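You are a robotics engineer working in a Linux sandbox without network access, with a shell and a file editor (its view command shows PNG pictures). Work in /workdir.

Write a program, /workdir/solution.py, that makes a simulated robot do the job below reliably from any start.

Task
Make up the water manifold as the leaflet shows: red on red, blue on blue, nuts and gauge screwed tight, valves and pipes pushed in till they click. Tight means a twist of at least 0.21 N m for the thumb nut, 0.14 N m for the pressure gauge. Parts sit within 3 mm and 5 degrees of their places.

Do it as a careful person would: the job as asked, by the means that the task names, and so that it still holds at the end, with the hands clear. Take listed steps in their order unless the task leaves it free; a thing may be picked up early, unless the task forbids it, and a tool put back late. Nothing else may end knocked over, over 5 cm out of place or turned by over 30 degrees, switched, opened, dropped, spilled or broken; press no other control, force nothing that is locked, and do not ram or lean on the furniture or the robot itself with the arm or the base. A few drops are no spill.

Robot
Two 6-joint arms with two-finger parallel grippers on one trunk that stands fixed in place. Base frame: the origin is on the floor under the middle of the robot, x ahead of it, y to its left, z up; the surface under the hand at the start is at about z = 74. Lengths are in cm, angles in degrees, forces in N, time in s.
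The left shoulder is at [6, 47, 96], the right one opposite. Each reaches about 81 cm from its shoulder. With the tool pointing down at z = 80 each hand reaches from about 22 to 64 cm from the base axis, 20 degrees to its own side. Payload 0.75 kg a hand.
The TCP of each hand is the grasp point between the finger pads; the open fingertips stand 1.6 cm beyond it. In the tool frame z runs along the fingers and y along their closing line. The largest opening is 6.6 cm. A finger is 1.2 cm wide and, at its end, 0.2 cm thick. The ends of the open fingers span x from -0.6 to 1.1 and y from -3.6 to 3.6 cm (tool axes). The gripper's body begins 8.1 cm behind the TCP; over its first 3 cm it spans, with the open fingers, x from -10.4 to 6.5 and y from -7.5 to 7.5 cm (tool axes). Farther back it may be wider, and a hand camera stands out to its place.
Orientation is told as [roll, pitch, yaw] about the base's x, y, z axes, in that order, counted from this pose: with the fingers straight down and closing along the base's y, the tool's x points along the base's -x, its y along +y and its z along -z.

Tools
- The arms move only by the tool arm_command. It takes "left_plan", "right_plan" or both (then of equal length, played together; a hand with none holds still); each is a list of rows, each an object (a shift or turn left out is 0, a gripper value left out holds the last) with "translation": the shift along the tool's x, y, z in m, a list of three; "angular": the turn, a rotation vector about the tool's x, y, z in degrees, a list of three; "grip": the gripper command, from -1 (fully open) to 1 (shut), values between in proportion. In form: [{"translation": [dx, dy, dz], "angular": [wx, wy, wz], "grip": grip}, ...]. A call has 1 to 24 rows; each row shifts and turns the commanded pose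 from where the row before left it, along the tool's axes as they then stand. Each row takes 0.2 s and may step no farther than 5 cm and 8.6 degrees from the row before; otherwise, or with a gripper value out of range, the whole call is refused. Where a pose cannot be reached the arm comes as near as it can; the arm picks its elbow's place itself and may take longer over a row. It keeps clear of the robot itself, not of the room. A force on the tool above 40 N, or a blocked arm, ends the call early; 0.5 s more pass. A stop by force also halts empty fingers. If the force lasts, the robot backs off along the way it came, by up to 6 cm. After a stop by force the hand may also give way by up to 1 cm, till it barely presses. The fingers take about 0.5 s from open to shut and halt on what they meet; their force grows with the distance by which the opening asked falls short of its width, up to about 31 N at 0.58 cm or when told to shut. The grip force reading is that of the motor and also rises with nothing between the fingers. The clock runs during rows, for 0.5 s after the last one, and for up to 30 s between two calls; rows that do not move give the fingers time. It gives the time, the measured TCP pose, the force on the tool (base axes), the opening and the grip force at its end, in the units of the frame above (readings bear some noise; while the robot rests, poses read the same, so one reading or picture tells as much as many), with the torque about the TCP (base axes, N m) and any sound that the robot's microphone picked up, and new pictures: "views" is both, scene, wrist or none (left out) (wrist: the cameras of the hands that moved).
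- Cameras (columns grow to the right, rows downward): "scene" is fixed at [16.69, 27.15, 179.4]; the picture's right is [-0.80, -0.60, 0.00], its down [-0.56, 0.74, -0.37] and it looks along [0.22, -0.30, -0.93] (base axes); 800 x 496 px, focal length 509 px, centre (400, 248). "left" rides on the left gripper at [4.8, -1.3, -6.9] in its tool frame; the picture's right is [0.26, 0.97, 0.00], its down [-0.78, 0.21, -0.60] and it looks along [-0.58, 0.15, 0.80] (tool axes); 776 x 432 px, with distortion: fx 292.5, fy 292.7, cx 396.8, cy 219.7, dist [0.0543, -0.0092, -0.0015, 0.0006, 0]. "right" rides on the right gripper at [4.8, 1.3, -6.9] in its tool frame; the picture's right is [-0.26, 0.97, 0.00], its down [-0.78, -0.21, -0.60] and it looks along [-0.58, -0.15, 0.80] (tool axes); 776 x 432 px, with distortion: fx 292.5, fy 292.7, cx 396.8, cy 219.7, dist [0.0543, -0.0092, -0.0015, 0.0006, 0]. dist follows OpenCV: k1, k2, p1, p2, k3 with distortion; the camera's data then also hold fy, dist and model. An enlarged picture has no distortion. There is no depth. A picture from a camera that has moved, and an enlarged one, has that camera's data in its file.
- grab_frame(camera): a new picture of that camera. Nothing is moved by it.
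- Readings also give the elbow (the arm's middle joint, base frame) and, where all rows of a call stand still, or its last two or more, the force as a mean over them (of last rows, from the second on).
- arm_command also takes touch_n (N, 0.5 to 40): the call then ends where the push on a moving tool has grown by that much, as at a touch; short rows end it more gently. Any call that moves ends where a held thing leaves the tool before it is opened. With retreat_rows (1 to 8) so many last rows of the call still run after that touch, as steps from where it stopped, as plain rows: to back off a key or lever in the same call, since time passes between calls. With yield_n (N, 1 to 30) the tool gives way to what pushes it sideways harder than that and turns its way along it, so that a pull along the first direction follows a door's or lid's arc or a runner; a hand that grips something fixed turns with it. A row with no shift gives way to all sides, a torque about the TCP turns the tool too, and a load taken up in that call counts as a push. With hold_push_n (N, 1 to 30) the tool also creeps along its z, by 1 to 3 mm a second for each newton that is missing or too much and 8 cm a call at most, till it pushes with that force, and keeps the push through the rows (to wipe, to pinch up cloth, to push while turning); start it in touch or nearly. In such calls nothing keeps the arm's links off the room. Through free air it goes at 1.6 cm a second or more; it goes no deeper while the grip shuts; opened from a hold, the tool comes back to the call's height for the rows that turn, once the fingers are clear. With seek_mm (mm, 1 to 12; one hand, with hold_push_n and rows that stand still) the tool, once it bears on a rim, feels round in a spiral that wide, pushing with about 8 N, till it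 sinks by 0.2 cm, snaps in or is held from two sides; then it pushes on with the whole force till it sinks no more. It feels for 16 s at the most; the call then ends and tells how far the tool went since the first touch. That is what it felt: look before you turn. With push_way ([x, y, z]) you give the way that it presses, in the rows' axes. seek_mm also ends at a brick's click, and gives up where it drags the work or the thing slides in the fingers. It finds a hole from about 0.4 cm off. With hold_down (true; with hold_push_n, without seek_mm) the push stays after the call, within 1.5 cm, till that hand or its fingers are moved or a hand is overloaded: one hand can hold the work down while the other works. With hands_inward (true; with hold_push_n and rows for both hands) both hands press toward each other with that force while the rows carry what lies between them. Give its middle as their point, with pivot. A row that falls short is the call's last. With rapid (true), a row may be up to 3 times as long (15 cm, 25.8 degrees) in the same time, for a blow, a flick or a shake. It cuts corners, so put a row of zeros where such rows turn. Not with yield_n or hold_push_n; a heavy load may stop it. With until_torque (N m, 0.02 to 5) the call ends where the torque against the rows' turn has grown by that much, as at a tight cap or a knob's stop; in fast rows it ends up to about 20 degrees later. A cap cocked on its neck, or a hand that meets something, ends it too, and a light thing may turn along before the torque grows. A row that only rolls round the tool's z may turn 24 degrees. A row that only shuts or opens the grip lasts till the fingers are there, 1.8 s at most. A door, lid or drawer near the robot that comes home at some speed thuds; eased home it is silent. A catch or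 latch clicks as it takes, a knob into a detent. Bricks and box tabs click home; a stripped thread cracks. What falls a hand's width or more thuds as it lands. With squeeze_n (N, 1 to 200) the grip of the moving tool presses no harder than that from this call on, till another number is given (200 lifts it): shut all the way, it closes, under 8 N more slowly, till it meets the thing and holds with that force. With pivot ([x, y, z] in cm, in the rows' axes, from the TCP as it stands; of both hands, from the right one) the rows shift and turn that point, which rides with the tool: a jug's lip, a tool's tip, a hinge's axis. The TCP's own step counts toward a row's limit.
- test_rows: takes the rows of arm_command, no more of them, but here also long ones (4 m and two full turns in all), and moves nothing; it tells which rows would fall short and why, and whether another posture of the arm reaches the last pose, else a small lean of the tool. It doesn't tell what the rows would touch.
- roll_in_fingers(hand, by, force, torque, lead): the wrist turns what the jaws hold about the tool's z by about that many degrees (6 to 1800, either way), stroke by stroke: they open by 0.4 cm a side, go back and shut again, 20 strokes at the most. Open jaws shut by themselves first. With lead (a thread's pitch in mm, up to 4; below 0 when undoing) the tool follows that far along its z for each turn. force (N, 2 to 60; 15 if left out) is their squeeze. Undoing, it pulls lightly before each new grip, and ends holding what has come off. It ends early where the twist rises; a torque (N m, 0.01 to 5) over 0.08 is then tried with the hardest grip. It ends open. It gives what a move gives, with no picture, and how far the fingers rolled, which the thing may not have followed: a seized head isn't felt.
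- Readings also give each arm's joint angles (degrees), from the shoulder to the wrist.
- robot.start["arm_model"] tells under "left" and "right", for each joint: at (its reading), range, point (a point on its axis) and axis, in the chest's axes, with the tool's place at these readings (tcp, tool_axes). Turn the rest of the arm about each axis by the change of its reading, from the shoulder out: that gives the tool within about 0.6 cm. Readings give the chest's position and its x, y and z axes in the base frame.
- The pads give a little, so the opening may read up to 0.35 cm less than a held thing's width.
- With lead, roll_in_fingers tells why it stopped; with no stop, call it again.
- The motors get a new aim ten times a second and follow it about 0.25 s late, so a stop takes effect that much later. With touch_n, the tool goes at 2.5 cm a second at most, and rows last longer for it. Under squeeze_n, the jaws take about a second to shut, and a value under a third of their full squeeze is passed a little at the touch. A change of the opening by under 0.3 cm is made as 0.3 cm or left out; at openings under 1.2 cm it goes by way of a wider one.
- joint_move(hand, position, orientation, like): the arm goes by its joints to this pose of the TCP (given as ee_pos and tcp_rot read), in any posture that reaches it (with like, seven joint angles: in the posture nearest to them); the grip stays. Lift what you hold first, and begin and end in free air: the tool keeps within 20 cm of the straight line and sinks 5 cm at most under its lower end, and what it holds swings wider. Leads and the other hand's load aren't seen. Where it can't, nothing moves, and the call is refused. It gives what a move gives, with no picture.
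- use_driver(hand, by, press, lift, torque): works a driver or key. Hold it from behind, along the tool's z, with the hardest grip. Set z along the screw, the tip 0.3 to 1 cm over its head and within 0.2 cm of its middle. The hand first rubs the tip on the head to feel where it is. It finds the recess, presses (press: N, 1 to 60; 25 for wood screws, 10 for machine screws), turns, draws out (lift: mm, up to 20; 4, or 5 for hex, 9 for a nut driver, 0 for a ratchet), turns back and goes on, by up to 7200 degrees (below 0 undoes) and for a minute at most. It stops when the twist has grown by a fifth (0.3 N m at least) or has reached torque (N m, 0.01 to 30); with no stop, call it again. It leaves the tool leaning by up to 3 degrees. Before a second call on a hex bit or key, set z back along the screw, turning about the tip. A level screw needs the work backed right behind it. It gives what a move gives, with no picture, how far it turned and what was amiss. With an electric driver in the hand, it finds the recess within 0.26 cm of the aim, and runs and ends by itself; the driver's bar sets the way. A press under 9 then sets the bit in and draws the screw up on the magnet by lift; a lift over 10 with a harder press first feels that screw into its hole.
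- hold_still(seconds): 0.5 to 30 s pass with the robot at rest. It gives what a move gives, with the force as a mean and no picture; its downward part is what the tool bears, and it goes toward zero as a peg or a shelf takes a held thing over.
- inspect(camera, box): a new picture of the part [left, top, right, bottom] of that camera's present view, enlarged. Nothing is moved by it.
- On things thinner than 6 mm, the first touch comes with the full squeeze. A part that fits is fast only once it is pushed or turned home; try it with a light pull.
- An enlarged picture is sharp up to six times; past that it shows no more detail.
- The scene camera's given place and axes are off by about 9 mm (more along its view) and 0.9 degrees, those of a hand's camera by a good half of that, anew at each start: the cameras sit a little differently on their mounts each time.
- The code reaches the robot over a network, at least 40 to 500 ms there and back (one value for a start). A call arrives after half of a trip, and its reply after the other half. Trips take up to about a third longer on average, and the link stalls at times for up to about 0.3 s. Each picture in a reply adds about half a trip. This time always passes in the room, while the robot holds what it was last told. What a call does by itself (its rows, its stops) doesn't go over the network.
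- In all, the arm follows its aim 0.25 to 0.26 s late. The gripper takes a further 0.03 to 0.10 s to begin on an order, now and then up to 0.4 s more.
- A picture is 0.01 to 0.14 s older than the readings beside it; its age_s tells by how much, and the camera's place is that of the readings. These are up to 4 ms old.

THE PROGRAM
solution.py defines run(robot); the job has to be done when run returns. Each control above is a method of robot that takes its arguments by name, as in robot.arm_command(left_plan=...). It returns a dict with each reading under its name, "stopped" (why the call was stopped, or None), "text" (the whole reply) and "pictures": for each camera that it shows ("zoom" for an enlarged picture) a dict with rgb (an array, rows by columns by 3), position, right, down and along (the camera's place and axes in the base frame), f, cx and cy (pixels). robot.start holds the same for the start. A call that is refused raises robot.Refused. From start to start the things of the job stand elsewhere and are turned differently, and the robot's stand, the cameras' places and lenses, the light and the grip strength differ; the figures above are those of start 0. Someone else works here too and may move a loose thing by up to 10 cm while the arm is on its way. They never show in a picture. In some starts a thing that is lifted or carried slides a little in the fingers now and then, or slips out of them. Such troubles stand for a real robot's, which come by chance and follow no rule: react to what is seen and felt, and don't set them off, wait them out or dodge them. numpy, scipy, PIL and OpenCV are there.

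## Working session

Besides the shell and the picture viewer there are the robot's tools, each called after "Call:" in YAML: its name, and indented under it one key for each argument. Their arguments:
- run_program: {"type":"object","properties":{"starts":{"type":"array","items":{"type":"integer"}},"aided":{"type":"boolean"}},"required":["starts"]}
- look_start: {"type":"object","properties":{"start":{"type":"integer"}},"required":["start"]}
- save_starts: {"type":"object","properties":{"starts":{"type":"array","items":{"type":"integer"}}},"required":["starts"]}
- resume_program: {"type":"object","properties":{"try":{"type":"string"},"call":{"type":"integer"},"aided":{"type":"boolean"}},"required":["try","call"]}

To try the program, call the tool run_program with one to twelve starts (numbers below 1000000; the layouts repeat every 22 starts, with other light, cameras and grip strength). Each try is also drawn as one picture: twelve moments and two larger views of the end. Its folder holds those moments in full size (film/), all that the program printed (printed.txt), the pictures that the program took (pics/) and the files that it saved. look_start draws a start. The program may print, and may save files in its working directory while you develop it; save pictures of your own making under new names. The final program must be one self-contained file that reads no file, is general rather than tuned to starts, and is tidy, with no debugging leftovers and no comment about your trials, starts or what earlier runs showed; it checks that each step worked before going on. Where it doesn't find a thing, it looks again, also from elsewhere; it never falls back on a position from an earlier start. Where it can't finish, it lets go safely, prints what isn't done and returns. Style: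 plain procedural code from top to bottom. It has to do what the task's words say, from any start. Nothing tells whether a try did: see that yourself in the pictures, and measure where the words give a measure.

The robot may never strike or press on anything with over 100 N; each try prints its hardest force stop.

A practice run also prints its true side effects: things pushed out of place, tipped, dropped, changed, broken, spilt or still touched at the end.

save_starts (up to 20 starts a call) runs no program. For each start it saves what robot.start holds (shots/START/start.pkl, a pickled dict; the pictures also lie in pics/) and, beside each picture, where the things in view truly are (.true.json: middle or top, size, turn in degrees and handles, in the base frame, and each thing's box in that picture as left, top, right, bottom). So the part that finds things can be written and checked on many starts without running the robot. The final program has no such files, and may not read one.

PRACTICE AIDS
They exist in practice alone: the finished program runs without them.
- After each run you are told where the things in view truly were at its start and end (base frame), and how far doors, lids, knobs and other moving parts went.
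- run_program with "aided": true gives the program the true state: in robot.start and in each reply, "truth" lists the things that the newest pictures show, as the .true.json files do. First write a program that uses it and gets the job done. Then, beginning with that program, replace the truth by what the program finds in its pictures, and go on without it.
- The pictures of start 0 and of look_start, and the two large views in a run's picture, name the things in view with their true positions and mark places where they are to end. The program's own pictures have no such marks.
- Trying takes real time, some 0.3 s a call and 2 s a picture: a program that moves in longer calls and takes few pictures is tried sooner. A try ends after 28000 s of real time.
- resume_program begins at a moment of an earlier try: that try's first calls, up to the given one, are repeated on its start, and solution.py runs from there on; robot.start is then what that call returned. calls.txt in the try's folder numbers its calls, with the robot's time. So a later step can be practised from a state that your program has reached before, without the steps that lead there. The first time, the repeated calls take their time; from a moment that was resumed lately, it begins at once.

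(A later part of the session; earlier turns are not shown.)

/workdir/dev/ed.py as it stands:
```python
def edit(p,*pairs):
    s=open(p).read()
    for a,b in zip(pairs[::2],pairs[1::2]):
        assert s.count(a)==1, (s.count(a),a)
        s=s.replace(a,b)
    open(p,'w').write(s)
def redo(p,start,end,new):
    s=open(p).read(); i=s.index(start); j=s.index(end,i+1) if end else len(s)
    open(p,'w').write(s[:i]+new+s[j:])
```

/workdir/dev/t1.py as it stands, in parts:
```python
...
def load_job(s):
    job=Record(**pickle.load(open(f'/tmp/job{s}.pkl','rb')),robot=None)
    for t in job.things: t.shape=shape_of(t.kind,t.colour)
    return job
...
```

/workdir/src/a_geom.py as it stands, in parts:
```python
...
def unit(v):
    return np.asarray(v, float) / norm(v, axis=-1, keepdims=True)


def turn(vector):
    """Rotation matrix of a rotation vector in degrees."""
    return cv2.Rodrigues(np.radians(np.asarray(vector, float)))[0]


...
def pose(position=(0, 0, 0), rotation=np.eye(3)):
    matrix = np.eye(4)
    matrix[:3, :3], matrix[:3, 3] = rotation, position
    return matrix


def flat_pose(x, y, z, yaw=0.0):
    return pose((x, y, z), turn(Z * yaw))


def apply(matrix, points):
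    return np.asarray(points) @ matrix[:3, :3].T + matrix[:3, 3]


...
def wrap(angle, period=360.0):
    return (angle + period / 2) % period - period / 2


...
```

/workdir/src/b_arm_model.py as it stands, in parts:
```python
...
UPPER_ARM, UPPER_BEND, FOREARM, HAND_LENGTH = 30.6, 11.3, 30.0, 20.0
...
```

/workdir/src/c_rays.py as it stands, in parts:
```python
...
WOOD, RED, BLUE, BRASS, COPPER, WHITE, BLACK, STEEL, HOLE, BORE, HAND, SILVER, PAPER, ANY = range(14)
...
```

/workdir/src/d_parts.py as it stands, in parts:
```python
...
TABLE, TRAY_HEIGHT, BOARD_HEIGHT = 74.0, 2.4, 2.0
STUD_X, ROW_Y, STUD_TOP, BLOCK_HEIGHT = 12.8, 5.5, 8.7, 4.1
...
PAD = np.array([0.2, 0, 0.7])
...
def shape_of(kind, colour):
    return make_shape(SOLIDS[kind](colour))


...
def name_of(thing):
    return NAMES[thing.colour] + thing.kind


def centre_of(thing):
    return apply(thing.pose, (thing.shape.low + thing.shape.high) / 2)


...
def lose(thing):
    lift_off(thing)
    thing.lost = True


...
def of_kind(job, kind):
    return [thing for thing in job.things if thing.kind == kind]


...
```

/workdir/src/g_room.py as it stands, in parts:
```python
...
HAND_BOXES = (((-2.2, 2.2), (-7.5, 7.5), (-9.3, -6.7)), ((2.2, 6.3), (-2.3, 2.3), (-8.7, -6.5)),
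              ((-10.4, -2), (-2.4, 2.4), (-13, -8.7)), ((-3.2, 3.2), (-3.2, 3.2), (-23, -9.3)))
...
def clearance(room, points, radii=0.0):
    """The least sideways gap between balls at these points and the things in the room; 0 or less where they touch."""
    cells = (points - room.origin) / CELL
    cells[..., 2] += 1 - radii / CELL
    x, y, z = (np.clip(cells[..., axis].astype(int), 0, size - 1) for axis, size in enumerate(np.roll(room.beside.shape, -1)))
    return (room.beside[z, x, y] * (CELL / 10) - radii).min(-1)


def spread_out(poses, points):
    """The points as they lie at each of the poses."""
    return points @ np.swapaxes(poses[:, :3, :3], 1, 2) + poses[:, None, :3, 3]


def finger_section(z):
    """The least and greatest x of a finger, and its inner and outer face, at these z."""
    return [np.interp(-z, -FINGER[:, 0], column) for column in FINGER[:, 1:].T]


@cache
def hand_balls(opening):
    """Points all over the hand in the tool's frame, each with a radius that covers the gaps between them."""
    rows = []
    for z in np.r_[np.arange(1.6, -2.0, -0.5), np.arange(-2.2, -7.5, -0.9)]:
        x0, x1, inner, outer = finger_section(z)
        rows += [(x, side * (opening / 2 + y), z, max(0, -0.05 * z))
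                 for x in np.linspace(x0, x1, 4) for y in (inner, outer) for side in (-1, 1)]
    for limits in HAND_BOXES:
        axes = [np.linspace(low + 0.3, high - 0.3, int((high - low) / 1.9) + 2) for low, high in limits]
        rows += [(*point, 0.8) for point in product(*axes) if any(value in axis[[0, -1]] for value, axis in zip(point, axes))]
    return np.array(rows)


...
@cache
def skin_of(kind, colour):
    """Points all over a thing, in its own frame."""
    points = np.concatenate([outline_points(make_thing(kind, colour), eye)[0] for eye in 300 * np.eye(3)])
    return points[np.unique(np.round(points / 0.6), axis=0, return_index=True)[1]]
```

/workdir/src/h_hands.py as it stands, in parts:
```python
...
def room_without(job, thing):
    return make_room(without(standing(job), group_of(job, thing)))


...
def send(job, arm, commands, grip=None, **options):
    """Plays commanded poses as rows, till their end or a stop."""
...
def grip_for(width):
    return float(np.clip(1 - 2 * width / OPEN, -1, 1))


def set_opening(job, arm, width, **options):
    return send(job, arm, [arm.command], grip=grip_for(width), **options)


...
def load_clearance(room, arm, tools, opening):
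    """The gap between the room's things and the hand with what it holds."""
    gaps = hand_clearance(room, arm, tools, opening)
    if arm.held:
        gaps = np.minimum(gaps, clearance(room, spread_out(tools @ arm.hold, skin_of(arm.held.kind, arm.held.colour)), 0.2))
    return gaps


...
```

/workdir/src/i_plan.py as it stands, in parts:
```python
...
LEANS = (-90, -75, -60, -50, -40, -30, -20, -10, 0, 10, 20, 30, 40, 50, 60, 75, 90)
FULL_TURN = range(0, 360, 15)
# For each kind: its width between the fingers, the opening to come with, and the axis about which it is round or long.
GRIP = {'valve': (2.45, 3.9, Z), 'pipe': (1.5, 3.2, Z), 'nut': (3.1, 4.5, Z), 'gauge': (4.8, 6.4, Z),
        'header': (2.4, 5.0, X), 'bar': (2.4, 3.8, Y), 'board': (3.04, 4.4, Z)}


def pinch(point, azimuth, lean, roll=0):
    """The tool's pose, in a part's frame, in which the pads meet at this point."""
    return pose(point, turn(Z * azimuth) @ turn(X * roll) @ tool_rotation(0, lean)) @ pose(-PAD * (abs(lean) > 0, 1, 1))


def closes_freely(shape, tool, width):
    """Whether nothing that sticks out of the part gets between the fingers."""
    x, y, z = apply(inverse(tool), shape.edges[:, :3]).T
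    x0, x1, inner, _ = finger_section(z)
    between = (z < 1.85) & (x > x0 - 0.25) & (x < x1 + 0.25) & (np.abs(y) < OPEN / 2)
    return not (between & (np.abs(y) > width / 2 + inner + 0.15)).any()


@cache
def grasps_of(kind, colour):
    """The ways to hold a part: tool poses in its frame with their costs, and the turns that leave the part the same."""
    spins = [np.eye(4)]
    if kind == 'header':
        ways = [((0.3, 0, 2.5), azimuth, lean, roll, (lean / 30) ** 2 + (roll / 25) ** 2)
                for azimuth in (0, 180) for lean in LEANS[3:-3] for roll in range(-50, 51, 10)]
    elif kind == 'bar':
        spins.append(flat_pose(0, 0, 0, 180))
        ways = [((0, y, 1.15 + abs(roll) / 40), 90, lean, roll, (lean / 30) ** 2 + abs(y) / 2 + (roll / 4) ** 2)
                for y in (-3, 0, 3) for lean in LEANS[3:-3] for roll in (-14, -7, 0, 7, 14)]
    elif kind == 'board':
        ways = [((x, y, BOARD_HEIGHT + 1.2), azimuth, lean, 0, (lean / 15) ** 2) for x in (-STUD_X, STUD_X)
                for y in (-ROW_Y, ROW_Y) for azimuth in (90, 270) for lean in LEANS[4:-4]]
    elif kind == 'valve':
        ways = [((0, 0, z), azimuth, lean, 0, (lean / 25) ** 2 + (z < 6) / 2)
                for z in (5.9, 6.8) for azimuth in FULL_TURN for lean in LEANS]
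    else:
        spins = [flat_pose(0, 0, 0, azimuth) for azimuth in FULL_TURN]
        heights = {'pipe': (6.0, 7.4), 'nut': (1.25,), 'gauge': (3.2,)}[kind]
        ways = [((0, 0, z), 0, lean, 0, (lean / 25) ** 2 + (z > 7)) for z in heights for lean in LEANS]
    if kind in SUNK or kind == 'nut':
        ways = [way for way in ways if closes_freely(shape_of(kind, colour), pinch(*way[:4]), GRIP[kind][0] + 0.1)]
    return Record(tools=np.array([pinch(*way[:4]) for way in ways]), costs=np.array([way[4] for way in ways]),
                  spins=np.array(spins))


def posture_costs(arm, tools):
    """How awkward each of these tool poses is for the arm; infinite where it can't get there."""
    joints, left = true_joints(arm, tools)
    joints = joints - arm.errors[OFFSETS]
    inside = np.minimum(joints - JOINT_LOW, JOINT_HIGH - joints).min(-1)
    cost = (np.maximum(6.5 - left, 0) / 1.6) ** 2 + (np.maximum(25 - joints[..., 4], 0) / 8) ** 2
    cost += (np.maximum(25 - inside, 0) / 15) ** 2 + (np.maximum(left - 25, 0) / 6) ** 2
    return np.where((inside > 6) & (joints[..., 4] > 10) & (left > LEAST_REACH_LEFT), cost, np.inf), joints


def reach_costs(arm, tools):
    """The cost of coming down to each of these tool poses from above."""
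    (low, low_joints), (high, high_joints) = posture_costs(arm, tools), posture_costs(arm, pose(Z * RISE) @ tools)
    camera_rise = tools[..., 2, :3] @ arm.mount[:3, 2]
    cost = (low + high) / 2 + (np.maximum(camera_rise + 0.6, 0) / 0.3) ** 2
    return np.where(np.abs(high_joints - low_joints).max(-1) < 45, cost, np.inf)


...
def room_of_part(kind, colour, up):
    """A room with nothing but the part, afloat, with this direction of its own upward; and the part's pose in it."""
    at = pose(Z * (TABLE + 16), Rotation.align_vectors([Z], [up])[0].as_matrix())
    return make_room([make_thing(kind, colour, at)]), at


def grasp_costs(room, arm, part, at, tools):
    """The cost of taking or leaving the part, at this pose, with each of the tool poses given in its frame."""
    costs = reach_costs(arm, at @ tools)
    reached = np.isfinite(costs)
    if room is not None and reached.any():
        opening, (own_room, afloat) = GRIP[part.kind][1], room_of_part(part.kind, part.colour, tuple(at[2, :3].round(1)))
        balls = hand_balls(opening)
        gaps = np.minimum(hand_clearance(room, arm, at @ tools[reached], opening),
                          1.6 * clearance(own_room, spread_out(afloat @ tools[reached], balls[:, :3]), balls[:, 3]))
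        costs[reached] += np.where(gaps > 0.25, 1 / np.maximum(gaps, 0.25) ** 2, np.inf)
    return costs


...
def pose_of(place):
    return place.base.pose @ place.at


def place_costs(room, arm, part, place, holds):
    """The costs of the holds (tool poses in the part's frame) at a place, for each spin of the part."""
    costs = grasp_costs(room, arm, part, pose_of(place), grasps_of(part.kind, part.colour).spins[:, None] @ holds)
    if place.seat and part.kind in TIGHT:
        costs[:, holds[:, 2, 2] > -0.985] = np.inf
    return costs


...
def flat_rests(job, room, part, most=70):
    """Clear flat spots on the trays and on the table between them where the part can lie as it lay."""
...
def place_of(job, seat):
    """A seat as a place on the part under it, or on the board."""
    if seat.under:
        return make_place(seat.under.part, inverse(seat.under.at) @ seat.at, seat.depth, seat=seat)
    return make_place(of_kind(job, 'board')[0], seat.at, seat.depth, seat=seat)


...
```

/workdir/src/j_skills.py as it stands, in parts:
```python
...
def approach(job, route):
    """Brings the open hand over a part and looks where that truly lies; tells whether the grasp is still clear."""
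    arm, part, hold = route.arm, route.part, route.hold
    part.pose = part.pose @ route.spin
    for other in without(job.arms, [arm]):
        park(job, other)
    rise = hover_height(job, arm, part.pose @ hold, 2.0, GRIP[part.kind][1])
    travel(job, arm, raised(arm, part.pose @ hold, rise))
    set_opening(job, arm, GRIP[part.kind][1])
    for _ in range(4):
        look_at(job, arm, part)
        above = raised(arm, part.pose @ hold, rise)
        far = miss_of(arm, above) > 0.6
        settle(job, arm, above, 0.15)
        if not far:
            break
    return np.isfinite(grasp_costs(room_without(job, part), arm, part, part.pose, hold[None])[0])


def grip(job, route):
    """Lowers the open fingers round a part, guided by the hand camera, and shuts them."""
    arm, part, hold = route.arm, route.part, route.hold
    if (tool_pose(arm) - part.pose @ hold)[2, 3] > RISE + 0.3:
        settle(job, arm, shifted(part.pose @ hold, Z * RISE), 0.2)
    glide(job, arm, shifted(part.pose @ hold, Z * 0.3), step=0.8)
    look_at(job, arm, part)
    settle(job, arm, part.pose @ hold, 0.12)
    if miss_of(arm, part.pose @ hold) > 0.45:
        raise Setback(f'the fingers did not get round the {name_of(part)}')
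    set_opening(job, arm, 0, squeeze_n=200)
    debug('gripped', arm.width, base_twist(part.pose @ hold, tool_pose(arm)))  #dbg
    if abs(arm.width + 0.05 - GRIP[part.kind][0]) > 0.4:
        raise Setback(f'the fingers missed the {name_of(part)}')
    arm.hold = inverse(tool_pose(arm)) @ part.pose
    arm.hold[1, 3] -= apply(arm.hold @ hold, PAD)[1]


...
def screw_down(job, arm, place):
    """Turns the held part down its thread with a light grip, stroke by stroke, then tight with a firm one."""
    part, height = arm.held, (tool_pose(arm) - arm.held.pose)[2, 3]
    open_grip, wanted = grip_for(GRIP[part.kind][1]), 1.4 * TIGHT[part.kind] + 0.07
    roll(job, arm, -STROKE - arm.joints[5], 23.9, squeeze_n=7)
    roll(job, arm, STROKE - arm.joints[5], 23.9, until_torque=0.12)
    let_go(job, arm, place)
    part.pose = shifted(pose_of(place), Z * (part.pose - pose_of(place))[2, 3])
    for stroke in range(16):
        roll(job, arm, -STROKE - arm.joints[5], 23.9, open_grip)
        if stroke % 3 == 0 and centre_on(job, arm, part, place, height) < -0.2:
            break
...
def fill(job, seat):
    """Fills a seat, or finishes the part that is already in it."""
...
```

```bash
cd /workdir && python3 - <<'E'
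import sys; sys.path.insert(0,'dev')
from ed import *
p='src/g_room.py'
redo(p,"@cache\ndef hand_balls","@cache\ndef skin_of",'''@cache
def hand_balls():
    """Points all over the shut hand in the tool's frame, each with a radius and with the way it moves as the hand opens."""
    rows = []
    for z in np.r_[np.arange(1.6, -2.0, -0.5), np.arange(-2.2, -7.5, -0.9)]:
        x0, x1, inner, outer = finger_section(z)
        rows += [(x, side * y, z, max(0, -0.05 * z), side / 2) for x in np.linspace(x0, x1, 4) for y in (inner, outer) for side in (-1, 1)]
    for limits in HAND_BOXES:
        axes = [np.linspace(low + 0.3, high - 0.3, int((high - low) / 1.9) + 2) for low, high in limits]
        rows += [(*point, 0.8, 0) for point in product(*axes) if any(value in axis[[0, -1]] for value, axis in zip(point, axes))]
    return np.array(rows)


def hand_clearance(room, tools, openings):
    """The gap between the room's things and the hand, at each of these tool poses."""
    balls = hand_balls()
    spread = tools[:, None, :3, 1] * np.reshape(openings, (-1, 1, 1)) * balls[:, 4:]
    return clearance(room, spread_out(tools, balls[:, :3]) + spread, balls[:, 3])


def arm_clearance(room, arm, tools, openings):
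    """The gap between the room's things and the hand with its forearm."""
    wrists = tools[:, :3, 3] - HAND_LENGTH * tools[:, :3, 2]
    forearms = wrists[:, None] + unit(arm.shoulder - wrists)[:, None] * np.arange(0, 25, 4)[:, None]
    return np.minimum(hand_clearance(room, tools, openings), clearance(room, forearms, 3.5))


''')
edit('src/h_hands.py',"gaps = hand_clearance(room, arm, tools, opening)","gaps = arm_clearance(room, arm, tools, opening)")
p='src/i_plan.py'
edit(p,"""# For each kind: its width between the fingers, the opening to come with, and the axis about which it is round or long.
GRIP = {'valve': (2.45, 3.9, Z), 'pipe': (1.5, 3.2, Z), 'nut': (3.1, 4.5, Z), 'gauge': (4.8, 6.4, Z),
        'header': (2.4, 5.0, X), 'bar': (2.4, 3.8, Y), 'board': (3.04, 4.4, Z)}
""","""# For each kind: its width between the fingers, how much wider they open, and the axis about which it is round or long.
GRIP = {'valve': (2.45, 1.4, Z), 'pipe': (1.5, 1.7, Z), 'nut': (3.1, 1.4, Z), 'gauge': (4.8, 1.6, Z),
        'header': (2.4, 2.6, X), 'bar': (2.4, 1.4, Y), 'board': (3.04, 1.4, Z)}
ACROSS_HANDLE = 3.62


def width_for(kind, holds):
    \"\"\"A part's width between the fingers, for tool poses in its frame.\"\"\"
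    return np.where((kind == 'valve') & (np.abs(holds[..., 1, 1]) > 0.9), ACROSS_HANDLE, GRIP[kind][0])


def opening_for(kind, holds):
    return width_for(kind, holds) + GRIP[kind][1]
""",
"""    return Record(tools=np.array([pinch""","""    if kind == 'valve':
        ways += [((0, 1.2 - ACROSS_HANDLE / 2, 4.9), azimuth, lean, 0, (lean / 25) ** 2 + 1) for azimuth in (0, 180) for lean in LEANS]
    return Record(tools=np.array([pinch""",
"""        opening, (own_room, afloat) = GRIP[part.kind][1], room_of_part(part.kind, part.colour, tuple(at[2, :3].round(1)))
        balls = hand_balls(opening)
        gaps = np.minimum(hand_clearance(room, arm, at @ tools[reached], opening),
                          1.6 * clearance(own_room, spread_out(afloat @ tools[reached], balls[:, :3]), balls[:, 3]))
""","""        holds, (own_room, afloat) = tools[reached], room_of_part(part.kind, part.colour, tuple(at[2, :3].round(1)))
        openings = opening_for(part.kind, holds)
        gaps = np.minimum(arm_clearance(room, arm, at @ holds, openings), 1.6 * hand_clearance(own_room, afloat @ holds, openings))
""")
p='src/j_skills.py'
edit(p,"2.0, GRIP[part.kind][1])","2.0, opening_for(part.kind, hold))",
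"""    set_opening(job, arm, GRIP[part.kind][1])
    for _ in range(4):""","""    set_opening(job, arm, opening_for(part.kind, hold))
    for _ in range(4):""",
"abs(arm.width + 0.05 - GRIP[part.kind][0])","abs(arm.width + 0.05 - width_for(part.kind, hold))",
"""    set_opening(job, arm, GRIP[part.kind][1])
    come_to_rest""","""    set_opening(job, arm, opening_for(part.kind, inverse(arm.hold)))
    come_to_rest""",
"grip_for(GRIP[part.kind][1]), 1.4","grip_for(sum(GRIP[part.kind][:2])), 1.4",
"""    set_opening(job, arm, GRIP[part.kind][1])
    return twist""","""    send(job, arm, [arm.command], open_grip)
    return twist""")
E
grep -n "GRIP\[" src/*.py | cut -c1-140
cat > /tmp/d.py <<'E'
import sys; sys.argv=['x']
exec(open('/workdir/dev/t1.py').read())
job=load_job(26); board=of_kind(job,'board')[0]; board.pose=flat_pose(37.53,16.29,74,90)
for seat in job.seats[:2]: fill(job,seat)
g=grasps_of('bar',None); bar=of_kind(job,'bar')[1]; room=room_without(job,bar); print(bar.pose[:3,3])
for arm in job.arms:
    for seat in job.seats[2:4]:
        pl=place_of(job,seat); print(arm.name,pose_of(pl)[:3,3],'reach',np.isfinite(place_costs(None,arm,bar,pl,g.tools)).sum(),'clear',np.isfinite(place_costs(room,arm,bar,pl,g.tools)).sum(), place_costs(room,arm,bar,pl,g.tools).min())
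    print(' pick',np.isfinite(grasp_costs(None,arm,bar,bar.pose,g.spins[:,None]@g.tools)).sum(),np.isfinite(grasp_costs(room,arm,bar,bar.pose,g.spins[:,None]@g.tools)).sum())
print(len(flat_rests(job,room,bar)))
E
python3 /tmp/d.py
(python3 dev/t1.py 23 24 25 26 27) > /tmp/o1 2>&1 & (python3 dev/t1.py 28 29 30 31 32) > /tmp/o2 2>&1; wait; cat /tmp/o1 /tmp/o2
```

```text
src/h_hands.py:184:    spread = np.c_[np.diag([0.15, 0.03, 0.15, 0.5, 2.5, 0.5]), np.r_[0, 0, 0, 2.5 * arm.hold[:3, :3] @ GRIP[part.kind][2]
src/h_hands.py:327:    if arm.held and arm.width < GRIP[arm.held.kind][0] - 0.6:
src/i_plan.py:14:    return np.where((kind == 'valve') & (np.abs(holds[..., 1, 1]) > 0.9), ACROSS_HANDLE, GRIP[kind][0])
src/i_plan.py:18:    return width_for(kind, holds) + GRIP[kind][1]
src/i_plan.py:56:        ways = [way for way in ways if closes_freely(shape_of(kind, colour), pinch(*way[:4]), GRIP[kind][0] + 0.1)]
src/j_skills.py:243:    open_grip, wanted = grip_for(sum(GRIP[part.kind][:2])), 1.4 * TIGHT[part.kind] + 0.07
src/k_find.py:149:            spread[3:, 2] = 2 * tilt * copies[0].pose[:3, :3] @ GRIP[kind][2]
== 23 [42.63  9.98] -1 -> [38.22  6.56] 90 gap [ 7.6  20.03] front 28.7
rvL36(19,75)>hole !!! no way to carry the red valve was found 29s
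== 24 [50.91  1.46] -95 -> [37.85 -0.06] -90 gap [ 1.89 20.95] front 28.4
!!! no way to carry the red valve was found 3s
== 25 [47.72 15.23] -91 -> [36.58 13.38] -90 gap [14.97 20.59] front 27.1
!!! no way to carry the blue valve was found 3s
== 26 [44.28 18.83] 13 -> [37.53 16.29] 90 gap [17.35 20.07] front 28.0
board grasp left [-12.8   5.5   3.9] 1.01 27 26
bvL8(24,50)>hole rhL1(0,0) bhR27(0,0)>flat bhR11(31,31) baL3(20,20) !!! no way to carry the bar was found 5s
== 27 [49.41 -4.73] -85 -> [37.71 -3.36] -90 gap [-5.79 21.43] front 28.2
board grasp right [12.8 -5.5  3.9] 1.00 9 8
rvL41(41,41)>flat rvL16(61,30)>hole bhR1(10,10) rhL1(10,10) baL3(10,10) baR3(10,10) nuL19(10,10)>flat nuL2(0,0) nuR1(0,0) gaR88(40,40)>flat gaL45(40,40)>flat gaL4(0,0) bvR3(20,20) bvR2(10,10) rvL2(10,10) bvR2(1,0) rvL3(20,20) rvL21(0,0)>hole rvL5(30,30) bpR3(30,30) bpR3(10,10) rpL2(10,10) bpR2(10,10) rpL4(30,30) rpL10(50,50) 17s
== 28 [49.23  8.4 ] -163 -> [42.55  8.45] -90 gap [11.19 21.74] front 33.0
rvL38(2,2)>flat rvL7(49,40)>hole !!! no way to carry the red valve was found 8s
== 29 [46.37 -0.33] -91 -> [36.14 -0.39] -90 gap [ 2.66 22.06] front 26.6
!!! no way to carry the blue valve was found 3s
== 30 [42.76  5.87] 89 -> [37.1   3.27] 90 gap [ 5.46 21.18] front 27.6
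board grasp left [12.8 -5.5  3.9] 1.00 5 4
rhL1(10,10) bhR1(10,10) baR3(10,10) baL3(10,10) nuR6(0,0) nuL3(0,0) gaR38(20,20)>flat gaR1(0,0) rvL3(20,20) rvL2(10,10) bvR2(10,10) rvL2(1,0) bvR3(20,20) bvR7(30,30) rpL3(20,20) rpL3(10,10) bpR2(10,10) rpL2(10,10) bpR3(20,20) bpR9(50,50) 10s
== 31 [48.27  4.27] -90 -> [37.09  4.58] -90 gap [ 6.62 21.04] front 27.6
!!! no way to carry the red valve was found 6s
== 32 [47.76 -4.23] -90 -> [37.3  -1.83] -90 gap [-3.52 20.69] front 27.8
!!! no way to carry the red valve was found 5sTraceback (most recent call last):
  File "/tmp/d.py", line 4, in <module>
    for seat in job.seats[:2]: fill(job,seat)
                               ~~~~^^^^^^^^^^
  File "src/j_skills.py", line 340, in fill
    carry(job, parts, [place])
    ~~~~~^^^^^^^^^^^^^^^^^^^^^
  File "<string>", line 11, in carry
  File "src/i_plan.py", line 190, in best_route
    raise Setback(f'no way to carry the {name_of(route.part)} was found')
Setback: no way to carry the blue header was found
```

```bash
cd /workdir && cat > /tmp/d.py <<'E'
import sys; sys.argv=['x']
exec(open('/workdir/dev/t1.py').read())
g=grasps_of('valve',RED); T=g.tools[-34:]
print('     ',np.array(LEANS))
for s in (23,24,25,28,29,31,32):
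    job=load_job(s)
    for v in of_kind(job,'valve'):
        if v.base.kind=='tray': continue
        room=room_without(job,v); own,afloat=room_of_part('valve',v.colour,tuple(v.pose[2,:3].round(1)))
        W=v.pose@T; down=W[:,2,2]<-0.2
        d=min(np.abs(apply(inverse(t.pose),centre_of(v))[1])-20.2 for t in of_kind(job,'tray'))
        print(s,name_of(v),centre_of(v).round(1),'axis',v.pose[:2,2],'to tray %.1f'%d)
        for h in (slice(0,17),slice(17,34)):
            m=np.flatnonzero(down[h])+h.start
            print('   lean',[LEANS[i%17] for i in m],'room',hand_clearance(room,W[m],5.02).round(1).tolist(),'own',hand_clearance(own,afloat@T[m],5.02).round(1).tolist(),*[reach_costs(a,W[m]).round(0).tolist() for a in job.arms])
E
python3 /tmp/d.py | sed 's/inf/-/g; s/\.0\([],]\)/\1/g; s/, / /g'
```

```text
      [-90 -75 -60 -50 -40 -30 -20 -10   0  10  20  30  40  50  60  75  90]
23 red valve [48.9 25.6 75.6] axis [ 0.96 -0.29] to tray 2.0
   lean [-90 -75 -60 -50 -40 -30 -20] room [-0.8 -0.8 -0.8 -0.8 -0.8 -0.8 -0.8] own [0 0 0 0 0 0 0] [0 1 - - - - -] [- - - - - - -]
   lean [20 30 40 50 60 75 90] room [-0.8 -0.8 -0.8 -0.8 -0.8 -0.8 -0.8] own [0 0 0 0 0 0 0] [- - - - - 1 0] [- - - - - - -]
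23 red valve [33.8 25.6 75.2] axis [0.99 0.13] to tray 2.2
   lean [-90 -75 -60 -50 -40 -30 -20] room [-0.7 -0.7 -0.3 -0.8 -0.8 -0.8 -0.8] own [0.2 0.4 0.4 0.4 0.4 0.4 0.4] [0 1 - - - - 10] [- - - - - - -]
   lean [20 30 40 50 60 75 90] room [-0.8 -0.8 -0.8 -0.8 -0.2 -0.4 -0.8] own [0.4 0.4 0.4 0.4 0.4 0.2 0.4] [- 0 0 0 0 0 0] [- - - - - - -]
23 blue valve [39.9 -8.7 75.3] axis [ 0.96 -0.29] to tray 3.7
   lean [-90 -75 -60 -50 -40 -30 -20] room [0 0 -0 -0.8 -0.8 -0.8 -0.8] own [0.4 0.4 0.4 0.4 0.4 0.4 0.6] [- - - - - - -] [0 3 - - - - -]
   lean [20 30 40 50 60 75 90] room [-0.8 -0.8 -0.8 -0.8 -0.7 0 0.4] own [0.6 0.6 0.4 0.4 0.6 0.4 0.4] [- - - - - - -] [- - - - - 4 0]
23 blue valve [50.6 -7.5 75.2] axis [ 0.86 -0.51] to tray 5.0
   lean [-90 -75 -60 -50 -40 -30 -20] room [0 0 -0.7 -0.8 -0.8 -0.8 -0.8] own [0.2 0.4 0.4 0.4 0.4 0.4 0.4] [- - - - - - -] [- - - - - - -]
   lean [20 30 40 50 60 75 90] room [-0.8 -0.8 -0.8 -0.8 -0.8 0 0] own [0.4 0.4 0.4 0.4 0.4 0.2 0.4] [- - - - - - -] [- - - - - - -]
23 blue valve [ 29.4 -10.1  75.2] axis [-0.99  0.15] to tray 2.3
   lean [-90 -75 -60 -50 -40 -30 -20] room [-0 0 0 0 0 -0.8 -0.8] own [0.2 0.4 0.4 0.4 0.4 0.4 0.4] [- - - - - - -] [0 0 0 1 3 5 9]
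   lean [20 30 40 50 60 75 90] room [-0.8 -0.8 -0.8 0 0 0 -0] own [0.4 0.4 0.4 0.4 0.4 0.2 0.4] [- - - - - - -] [0 0 0 0 0 0 0]
24 red valve [32.3 19.5 75.3] axis [ 0.95 -0.32] to tray 3.6
   lean [-90 -75 -60 -50 -40 -30 -20] room [-0.8 -0 -0 -0.8 -0.8 -0.8 -0.8] own [0.4 0.4 0.4 0.4 0.4 0.4 0.6] [1 1 2 - 5 - -] [- - - - - - -]
   lean [20 30 40 50 60 75 90] room [-0.8 -0.8 -0.8 -0.8 -0 -0 -0.6] own [0.6 0.6 0.4 0.4 0.6 0.4 0.4] [- - 1 0 0 0 0] [- - - - - - -]
25 blue valve [30.7 -2.6 75.3] axis [-0.93  0.37] to tray 2.4
   lean [-90 -75 -60 -50 -40 -30 -20] room [0 0 0 0 0 -0.8 -0.8] own [0.2 0.1 0.4 0.4 0.1 0.2 0.2] [0 0 2 2 3 - -] [4 3 3 4 - - -]
   lean [20 30 40 50 60 75 90] room [-0.8 -0.8 -0.8 0 0 0 0] own [0.4 0.2 0.4 0.4 0.4 0.2 0.2] [0 0 0 0 2 0 0] [- - - 2 2 3 4]
28 red valve [40.1 28.6 75.3] axis [0.85 0.53] to tray 4.3
   lean [-90 -75 -60 -50 -40 -30 -20] room [-0.1 -0.1 -0.2 -0.8 -0.8 -0.8 -0.8] own [0.4 0.4 0.4 0.4 0.2 0.4 0.4] [0 0 1 3 5 7 -] [- - - - - - -]
   lean [20 30 40 50 60 75 90] room [-0.8 -0.8 -0.8 -0.8 -0.8 -0.8 -0.1] own [0.4 0.4 0.4 0.4 0.4 0.4 0.4] [- 1 0 0 0 0 0] [- - - - - - -]
28 red valve [56.  28.4 75.2] axis [-1.    0.02] to tray 4.5
   lean [-90 -75 -60 -50 -40 -30 -20] room [1.4 -0.8 -0.8 -0.8 -0.6 -0.8 -0.8] own [0.6 0.6 0.6 0.6 0.6 0.6 0.6] [0 0 1 2 3 6 9] [- - - - - - -]
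   lean [20 30 40 50 60 75 90] room [-0.8 -0.8 -0.8 -0.8 -0.8 -0.8 1.4] own [0.6 0.6 0.6 0.6 0.6 0.6 0.6] [0 0 0 1 0 0 0] [- - - - - - -]
29 blue valve [ 30.  -14.6  75.3] axis [-1.    0.07] to tray 4.9
   lean [-90 -75 -60 -50 -40 -30 -20] room [0 0 0 0 0 -0.8 -0.8] own [0.2 0.1 0.4 0.4 0.1 0.2 0.2] [- - 5 - - - -] [0 0 1 2 3 6 9]
   lean [20 30 40 50 60 75 90] room [-0.8 -0.8 -0.8 0 0 0 0] own [0.4 0.2 0.4 0.4 0.4 0.2 0.2] [- - - - 5 - -] [0 0 0 0 0 0 0]
31 red valve [33.3 22.3 75.2] axis [-1.    0.07] to tray 5.9
   lean [-90 -75 -60 -50 -40 -30 -20] room [0 0 0 0 0 -0.8 -0.8] own [0.2 0.4 0.4 0.4 0.4 0.4 0.4] [0 0 1 3 5 8 -] [- - - - - - -]
   lean [20 30 40 50 60 75 90] room [-0.8 -0.8 -0.8 0 0 0 0] own [0.4 0.4 0.4 0.4 0.4 0.2 0.4] [1 2 1 1 1 0 0] [- - - - - - -]
31 blue valve [32.4 -7.7 75.2] axis [-0.99 -0.15] to tray 6.5
   lean [-90 -75 -60 -50 -40 -30 -20] room [-0.8 -0.8 -0.7 -0.4 -0.1 -0.8 -0.8] own [0.1 0.1 0.1 0.2 0.1 0.1 0.1] [- - - - - - -] [0 1 1 2 - - -]
   lean [20 30 40 50 60 75 90] room [-0.8 -0.8 -0.8 -0.2 -0.7 -0.8 -0.8] own [0.1 0.1 0.2 0.4 0.1 0.1 0.1] [- - - - - - -] [0 0 0 0 1 1 0]
32 red valve [33.  13.9 75.3] axis [1.   0.09] to tray 2.3
   lean [-90 -75 -60 -50 -40 -30 -20] room [-0.8 -0.8 -0.8 -0.8 -0.8 -0.8 -0.8] own [0.1 0.1 0.1 0.2 0.1 0.1 0.1] [0 0 2 3 5 - -] [- - - - - - -]
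   lean [20 30 40 50 60 75 90] room [-0.8 -0.8 -0.8 -0.8 -0.8 -0.8 -0.1] own [0.1 0.1 0.2 0.4 0.1 0.1 0.1] [- - 1 0 0 0 0] [- - - - - - -]
32 blue valve [ 31.9 -20.8  75.2] axis [ 0.91 -0.42] to tray 3.3
   lean [-90 -75 -60 -50 -40 -30 -20] room [-0.1 -0.1 -0.4 -0.8 -0.8 -0.8 -0.8] own [0.2 0.4 0.4 0.4 0.4 0.4 0.4] [- - - - - - -] [0 0 0 1 3 6 9]
   lean [20 30 40 50 60 75 90] room [-0.8 -0.8 -0.8 -0.8 -0.8 -0.1 0] own [0.4 0.4 0.4 0.4 0.4 0.2 0.4] [- - - - - - -] [1 0 0 0 0 0 0]
```

```bash
cd /workdir && python3 - <<'E'
import sys; sys.path.insert(0,'dev')
from ed import *
p='src/i_plan.py'
redo(p,"@cache\ndef grasps_of","def posture_costs",'''def valve_ways():
    """A valve is held beside its handle or across it, and by one of its ends where it lies too near to something."""
    beside = [((0, 0, z), azimuth, lean, 0, (lean / 25) ** 2 + (z < 6) / 2)
              for z in (5.9, 6.8) for azimuth in FULL_TURN for lean in LEANS[1:-1] if abs(wrap(azimuth, 180)) > 40]
    beside = [way for way in beside if closes_freely(shape_of('valve', RED), pinch(*way[:4]), GRIP['valve'][0] + 0.1)]
    across = [(turn(Z * (side + off)) @ (-0.25 * np.sign(lean), (-0.6, 0.6)[side > 0], 4.7), side + off, lean, 0,
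               (lean / 35) ** 2 + (off / 15) ** 2 + 1) for side in (0, 180) for off in range(-30, 31, 10) for lean in LEANS]
    ends = [(turn(Z * azimuth) @ (-0.25 * np.sign(lean), 0, z), azimuth, lean, 0, 25)
            for z in (0.7, 7.3) for azimuth in FULL_TURN for lean in (-90, 90)]
    return beside + across + ends


@cache
def grasps_of(kind, colour):
    """The ways to hold a part: tool poses in its frame with their costs, and the turns that leave the part the same."""
    spins = [np.eye(4)]
    if kind == 'header':
        ways = [((0.3, 0, 2.5), azimuth, lean, roll, (lean / 30) ** 2 + (roll / 25) ** 2)
                for azimuth in (0, 180) for lean in LEANS[3:-3] for roll in range(-50, 51, 10)]
    elif kind == 'bar':
        spins.append(flat_pose(0, 0, 0, 180))
        ways = [((0, y, 1.15 + abs(roll) / 40), 90, lean, roll, (lean / 30) ** 2 + abs(y) / 2 + (roll / 4) ** 2)
                for y in (-3, 0, 3) for lean in LEANS[3:-3] for roll in (-14, -7, 0, 7, 14)]
    elif kind == 'board':
        ways = [((x, y, BOARD_HEIGHT + 1.2), azimuth, lean, 0, (lean / 15) ** 2) for x in (-STUD_X, STUD_X)
                for y in (-ROW_Y, ROW_Y) for azimuth in (90, 270) for lean in LEANS[4:-4]]
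    elif kind == 'valve':
        ways = valve_ways()
    else:
        spins = [flat_pose(0, 0, 0, azimuth) for azimuth in FULL_TURN]
        heights = {'pipe': (6.0, 7.4), 'nut': (1.25,), 'gauge': (3.2,)}[kind]
        ways = [((0, 0, z), 0, lean, 0, (lean / 25) ** 2 + (z > 7)) for z in heights for lean in LEANS]
        ways = [way for way in ways if closes_freely(shape_of(kind, colour), pinch(*way[:4]), GRIP[kind][0] + 0.1)]
    return Record(tools=np.array([pinch(*way[:4]) for way in ways]), costs=np.array([way[4] for way in ways]),
                  spins=np.array(spins))


''')
edit(p,"""    return np.where((kind == 'valve') & (np.abs(holds[..., 1, 1]) > 0.9), ACROSS_HANDLE, GRIP[kind][0])
""","""    if kind != 'valve':
        return np.full(holds.shape[:-2], GRIP[kind][0])
    height = (holds @ np.r_[PAD, 1])[..., 2]
    return np.select([height < 2, (height < 6) & (np.abs(holds[..., 1, 1]) > 0.79)], [1.5, 3.62], GRIP[kind][0])
""","ACROSS_HANDLE = 3.62\n","",
"""        gaps = np.minimum(arm_clearance(room, arm, at @ holds, openings), 1.6 * hand_clearance(own_room, afloat @ holds, openings))
        costs[reached] += np.where(gaps > 0.25, 1 / np.maximum(gaps, 0.25) ** 2, np.inf)
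""","""        gaps = np.minimum(arm_clearance(room, arm, at @ holds, openings), 3 * hand_clearance(own_room, afloat @ holds, openings))
        costs[reached] += np.where(gaps > 0.1, 1 / np.maximum(gaps, 0.2) ** 2, np.inf)
""")
edit('src/h_hands.py',"arm.width < GRIP[arm.held.kind][0] - 0.6","arm.width < min(width_for(arm.held.kind, inverse(arm.hold)), GRIP[arm.held.kind][0]) - 0.6")
E
cat > /tmp/d.py <<'E'
import sys; sys.argv=['x']
exec(open('/workdir/dev/t1.py').read())
g=grasps_of('valve',RED); W=valve_ways(); print(len(W), np.unique(width_for('valve',g.tools),return_counts=True))
for s in range(23,33):
    job=load_job(s)
    for v in of_kind(job,'valve'):
        if v.base.kind=='tray': continue
        room=room_without(job,v); c=np.array([grasp_costs(room,a,v,v.pose,g.tools) for a in job.arms]).min(0); t=c+g.costs
        print(s,name_of(v),centre_of(v).round(1),np.isfinite(c).sum(),[(round(W[i][0][2],1),W[i][1],W[i][2],round(c[i])) for i in np.argsort(t)[:4] if np.isfinite(t[i])])
job=load_job(26); board=of_kind(job,'board')[0]; board.pose=flat_pose(37.53,16.29,74,90)
for v in of_kind(job,'valve'):
    if v.base.kind!='tray': lose(v)
arm=job.arms[1]
for part,seat in((of_kind(job,'header')[1],job.seats[1]),(of_kind(job,'bar')[1],job.seats[2])):
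  g=grasps_of(part.kind,part.colour); room=room_without(job,part); pl=place_of(job,seat); print(part.pose[:3,3],pose_of(pl)[:3,3])
  a,b,c,d=place_costs(None,arm,part,pl,g.tools).min(0),place_costs(room,arm,part,pl,g.tools).min(0),grasp_costs(None,arm,part,part.pose,g.spins[:,None]@g.tools).min(0),grasp_costs(room,arm,part,part.pose,g.spins[:,None]@g.tools).min(0)
  for i in np.argsort(a+g.costs)[:12]: print(g.tools[i][:3,2],g.tools[i][:3,0],np.array([g.costs[i],a[i],b[i],c[i],d[i]]))
E
python3 /tmp/d.py | sed 's/np.float64//g'
```

```text
670 (array([1.5 , 2.45, 3.62]), array([ 48, 384, 238]))
23 red valve [48.9 25.6 75.6] 7 [(6.8, 45, -75, 8), (6.8, 225, 75, 8), ((7.3), 60, -90, 2), ((7.3), 225, 90, 3)]
23 red valve [33.8 25.6 75.2] 4 [((0.7), 210, 90, 1), ((0.7), 30, -90, 2), ((0.7), 195, 90, 3), ((0.7), 15, -90, 3)]
23 blue valve [39.9 -8.7 75.3] 12 [((4.7), 0, -90, 7), ((4.7), 180, 90, 7), ((4.7), 0, -75, 10), ((4.7), 180, 75, 11)]
23 blue valve [50.6 -7.5 75.2] 4 [((4.7), 30, -90, 3), ((4.7), 210, 90, 4), ((0.7), 210, 90, 1), ((0.7), 30, -90, 2)]
23 blue valve [ 29.4 -10.1  75.2] 9 [((7.3), 195, 90, 0), ((7.3), 15, -90, 0), ((7.3), 0, -90, 1), ((7.3), 180, 90, 1)]
24 red valve [32.3 19.5 75.3] 20 [((4.7), 200, 60, 3), ((4.7), 200, 75, 2), ((4.7), 20, -75, 3), ((4.7), 190, 60, 7)]
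25 blue valve [30.7 -2.6 75.3] 3 [((7.3), 165, 90, 1), ((7.3), 345, -90, 1), ((7.3), 330, -90, 1)]
26 blue valve [30.7  1.3 76. ] 35 [(5.9, 255, -40, 1), (6.8, 240, -50, 1), (5.9, 255, -50, 1), (6.8, 255, -50, 1)]
27 red valve [31.2 11.  75.2] 18 [((4.7), 180, 60, 1), ((4.7), 0, -60, 2), ((4.7), 0, -75, 1), ((4.7), 180, 75, 1)]
28 red valve [40.1 28.6 75.3] 16 [((4.7), 200, 90, 3), ((4.7), 20, -90, 3), ((4.7), 210, 90, 1), ((4.7), 30, -90, 2)]
28 red valve [56.  28.4 75.2] 9 [((4.7), 0, -90, 0), ((4.7), 180, 90, 1), ((7.3), 0, -90, 1), ((7.3), 180, 90, 1)]
29 blue valve [ 30.  -14.6  75.3] 26 [((4.7), 170, 50, 1), ((4.7), 170, 60, 1), ((4.7), -10, -60, 1), ((4.7), -10, -50, 2)]
31 red valve [33.3 22.3 75.2] 30 [((4.7), 180, 50, 2), ((4.7), 180, 60, 1), ((4.7), 190, 50, 3), ((4.7), 190, 60, 2)]
31 blue valve [32.4 -7.7 75.2] 27 [((4.7), 200, 50, 0), ((4.7), 200, 60, 1), ((4.7), 20, -50, 2), ((4.7), 20, -60, 1)]
32 red valve [33.  13.9 75.3] 8 [((0.7), 30, -90, 1), ((0.7), 210, 90, 1), ((0.7), 15, -90, 7), ((0.7), 195, 90, 7)]
32 blue valve [ 31.9 -20.8  75.2] 7 [((0.7), 195, 90, 0), ((0.7), 15, -90, 1), ((0.7), 180, 90, 1), ((0.7), 0, -90, 1)]
[ 46.31 -22.91  76.4 ] [32.03 16.29 76.  ]
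[ 0.64 -0.13 -0.75] [0.77 0.11 0.63] [1.94 1.02  inf 0.    inf]
[ 0.77 -0.   -0.64] [ 0.64 -0.    0.77] [2.78 0.51  inf 0.04  inf]
[ 0.64 -0.26 -0.72] [0.77 0.22 0.6 ] [2.42 1.06  inf 0.    inf]
[ 0.77 -0.11 -0.63] [0.64 0.13 0.75] [2.94 1.4   inf 0.    inf]
[ 0.77  0.11 -0.63] [ 0.64 -0.13  0.75] [2.94 1.49  inf 0.2   inf]
[ 0.64 -0.   -0.77] [ 0.77 -0.    0.64] [1.78 2.98  inf 0.    inf]
[ 0.64 -0.13 -0.75] [-0.77 -0.11 -0.63] [1.94 2.97  inf 1.65  inf]
[ 0.5  -0.3  -0.81] [0.87 0.17 0.47] [1.64 3.35  inf 0.    inf]
[ 0.64 -0.26 -0.72] [-0.77 -0.22 -0.6 ] [2.42 2.96  inf 1.98  inf]
[ 0.5  -0.43 -0.75] [-0.87 -0.25 -0.43] [2.44 3.31  inf 1.16  inf]
[ 0.64 -0.49 -0.59] [0.77 0.41 0.49] [4.34 1.45  inf 0.    inf]
[ 0.5  -0.66 -0.56] [0.87 0.38 0.32] [5.   0.87  inf 0.03  inf]
[ 53.88 -11.33  76.4 ] [37.53  3.49 80.1 ]
[-0.   -0.5  -0.87] [-0.   -0.87  0.5 ] [1.   0.36 0.89 0.18  inf]
[-0.   -0.64 -0.77] [-0.   -0.77  0.64] [1.78 0.06 0.59 0.16  inf]
[ 0.    0.5  -0.87] [-0.   -0.87 -0.5 ] [1.   0.89 1.42 0.62  inf]
[-0.   -0.34 -0.94] [-0.   -0.94  0.34] [1.94 0.54 0.83 0.15 1.24]
[-0.   -0.5  -0.87] [-0.   -0.87  0.5 ] [2.5  0.02 0.31 0.07  inf]
[ 0.    0.34 -0.94] [-0.   -0.94 -0.34] [1.94 0.72 1.01 0.23  inf]
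[-0.   -0.34 -0.94] [-0.   -0.94  0.34] [0.44 2.3  2.83 1.45  inf]
[-0.   -0.77 -0.64] [-0.   -0.64  0.77] [2.78 0.1  0.63 0.23  inf]
[ 0.    0.5  -0.87] [-0.   -0.87 -0.5 ] [2.5  0.44 0.72 0.48  inf]
[ 0.    0.34 -0.94] [-0.   -0.94 -0.34] [0.44 2.68 3.2  1.78  inf]
[ 0.    0.64 -0.77] [-0.   -0.77 -0.64] [1.78 1.47 1.99 1.56  inf]
[-0.   -0.64 -0.77] [-0.   -0.77  0.64] [3.28 0.03 0.31 0.08  inf]
```

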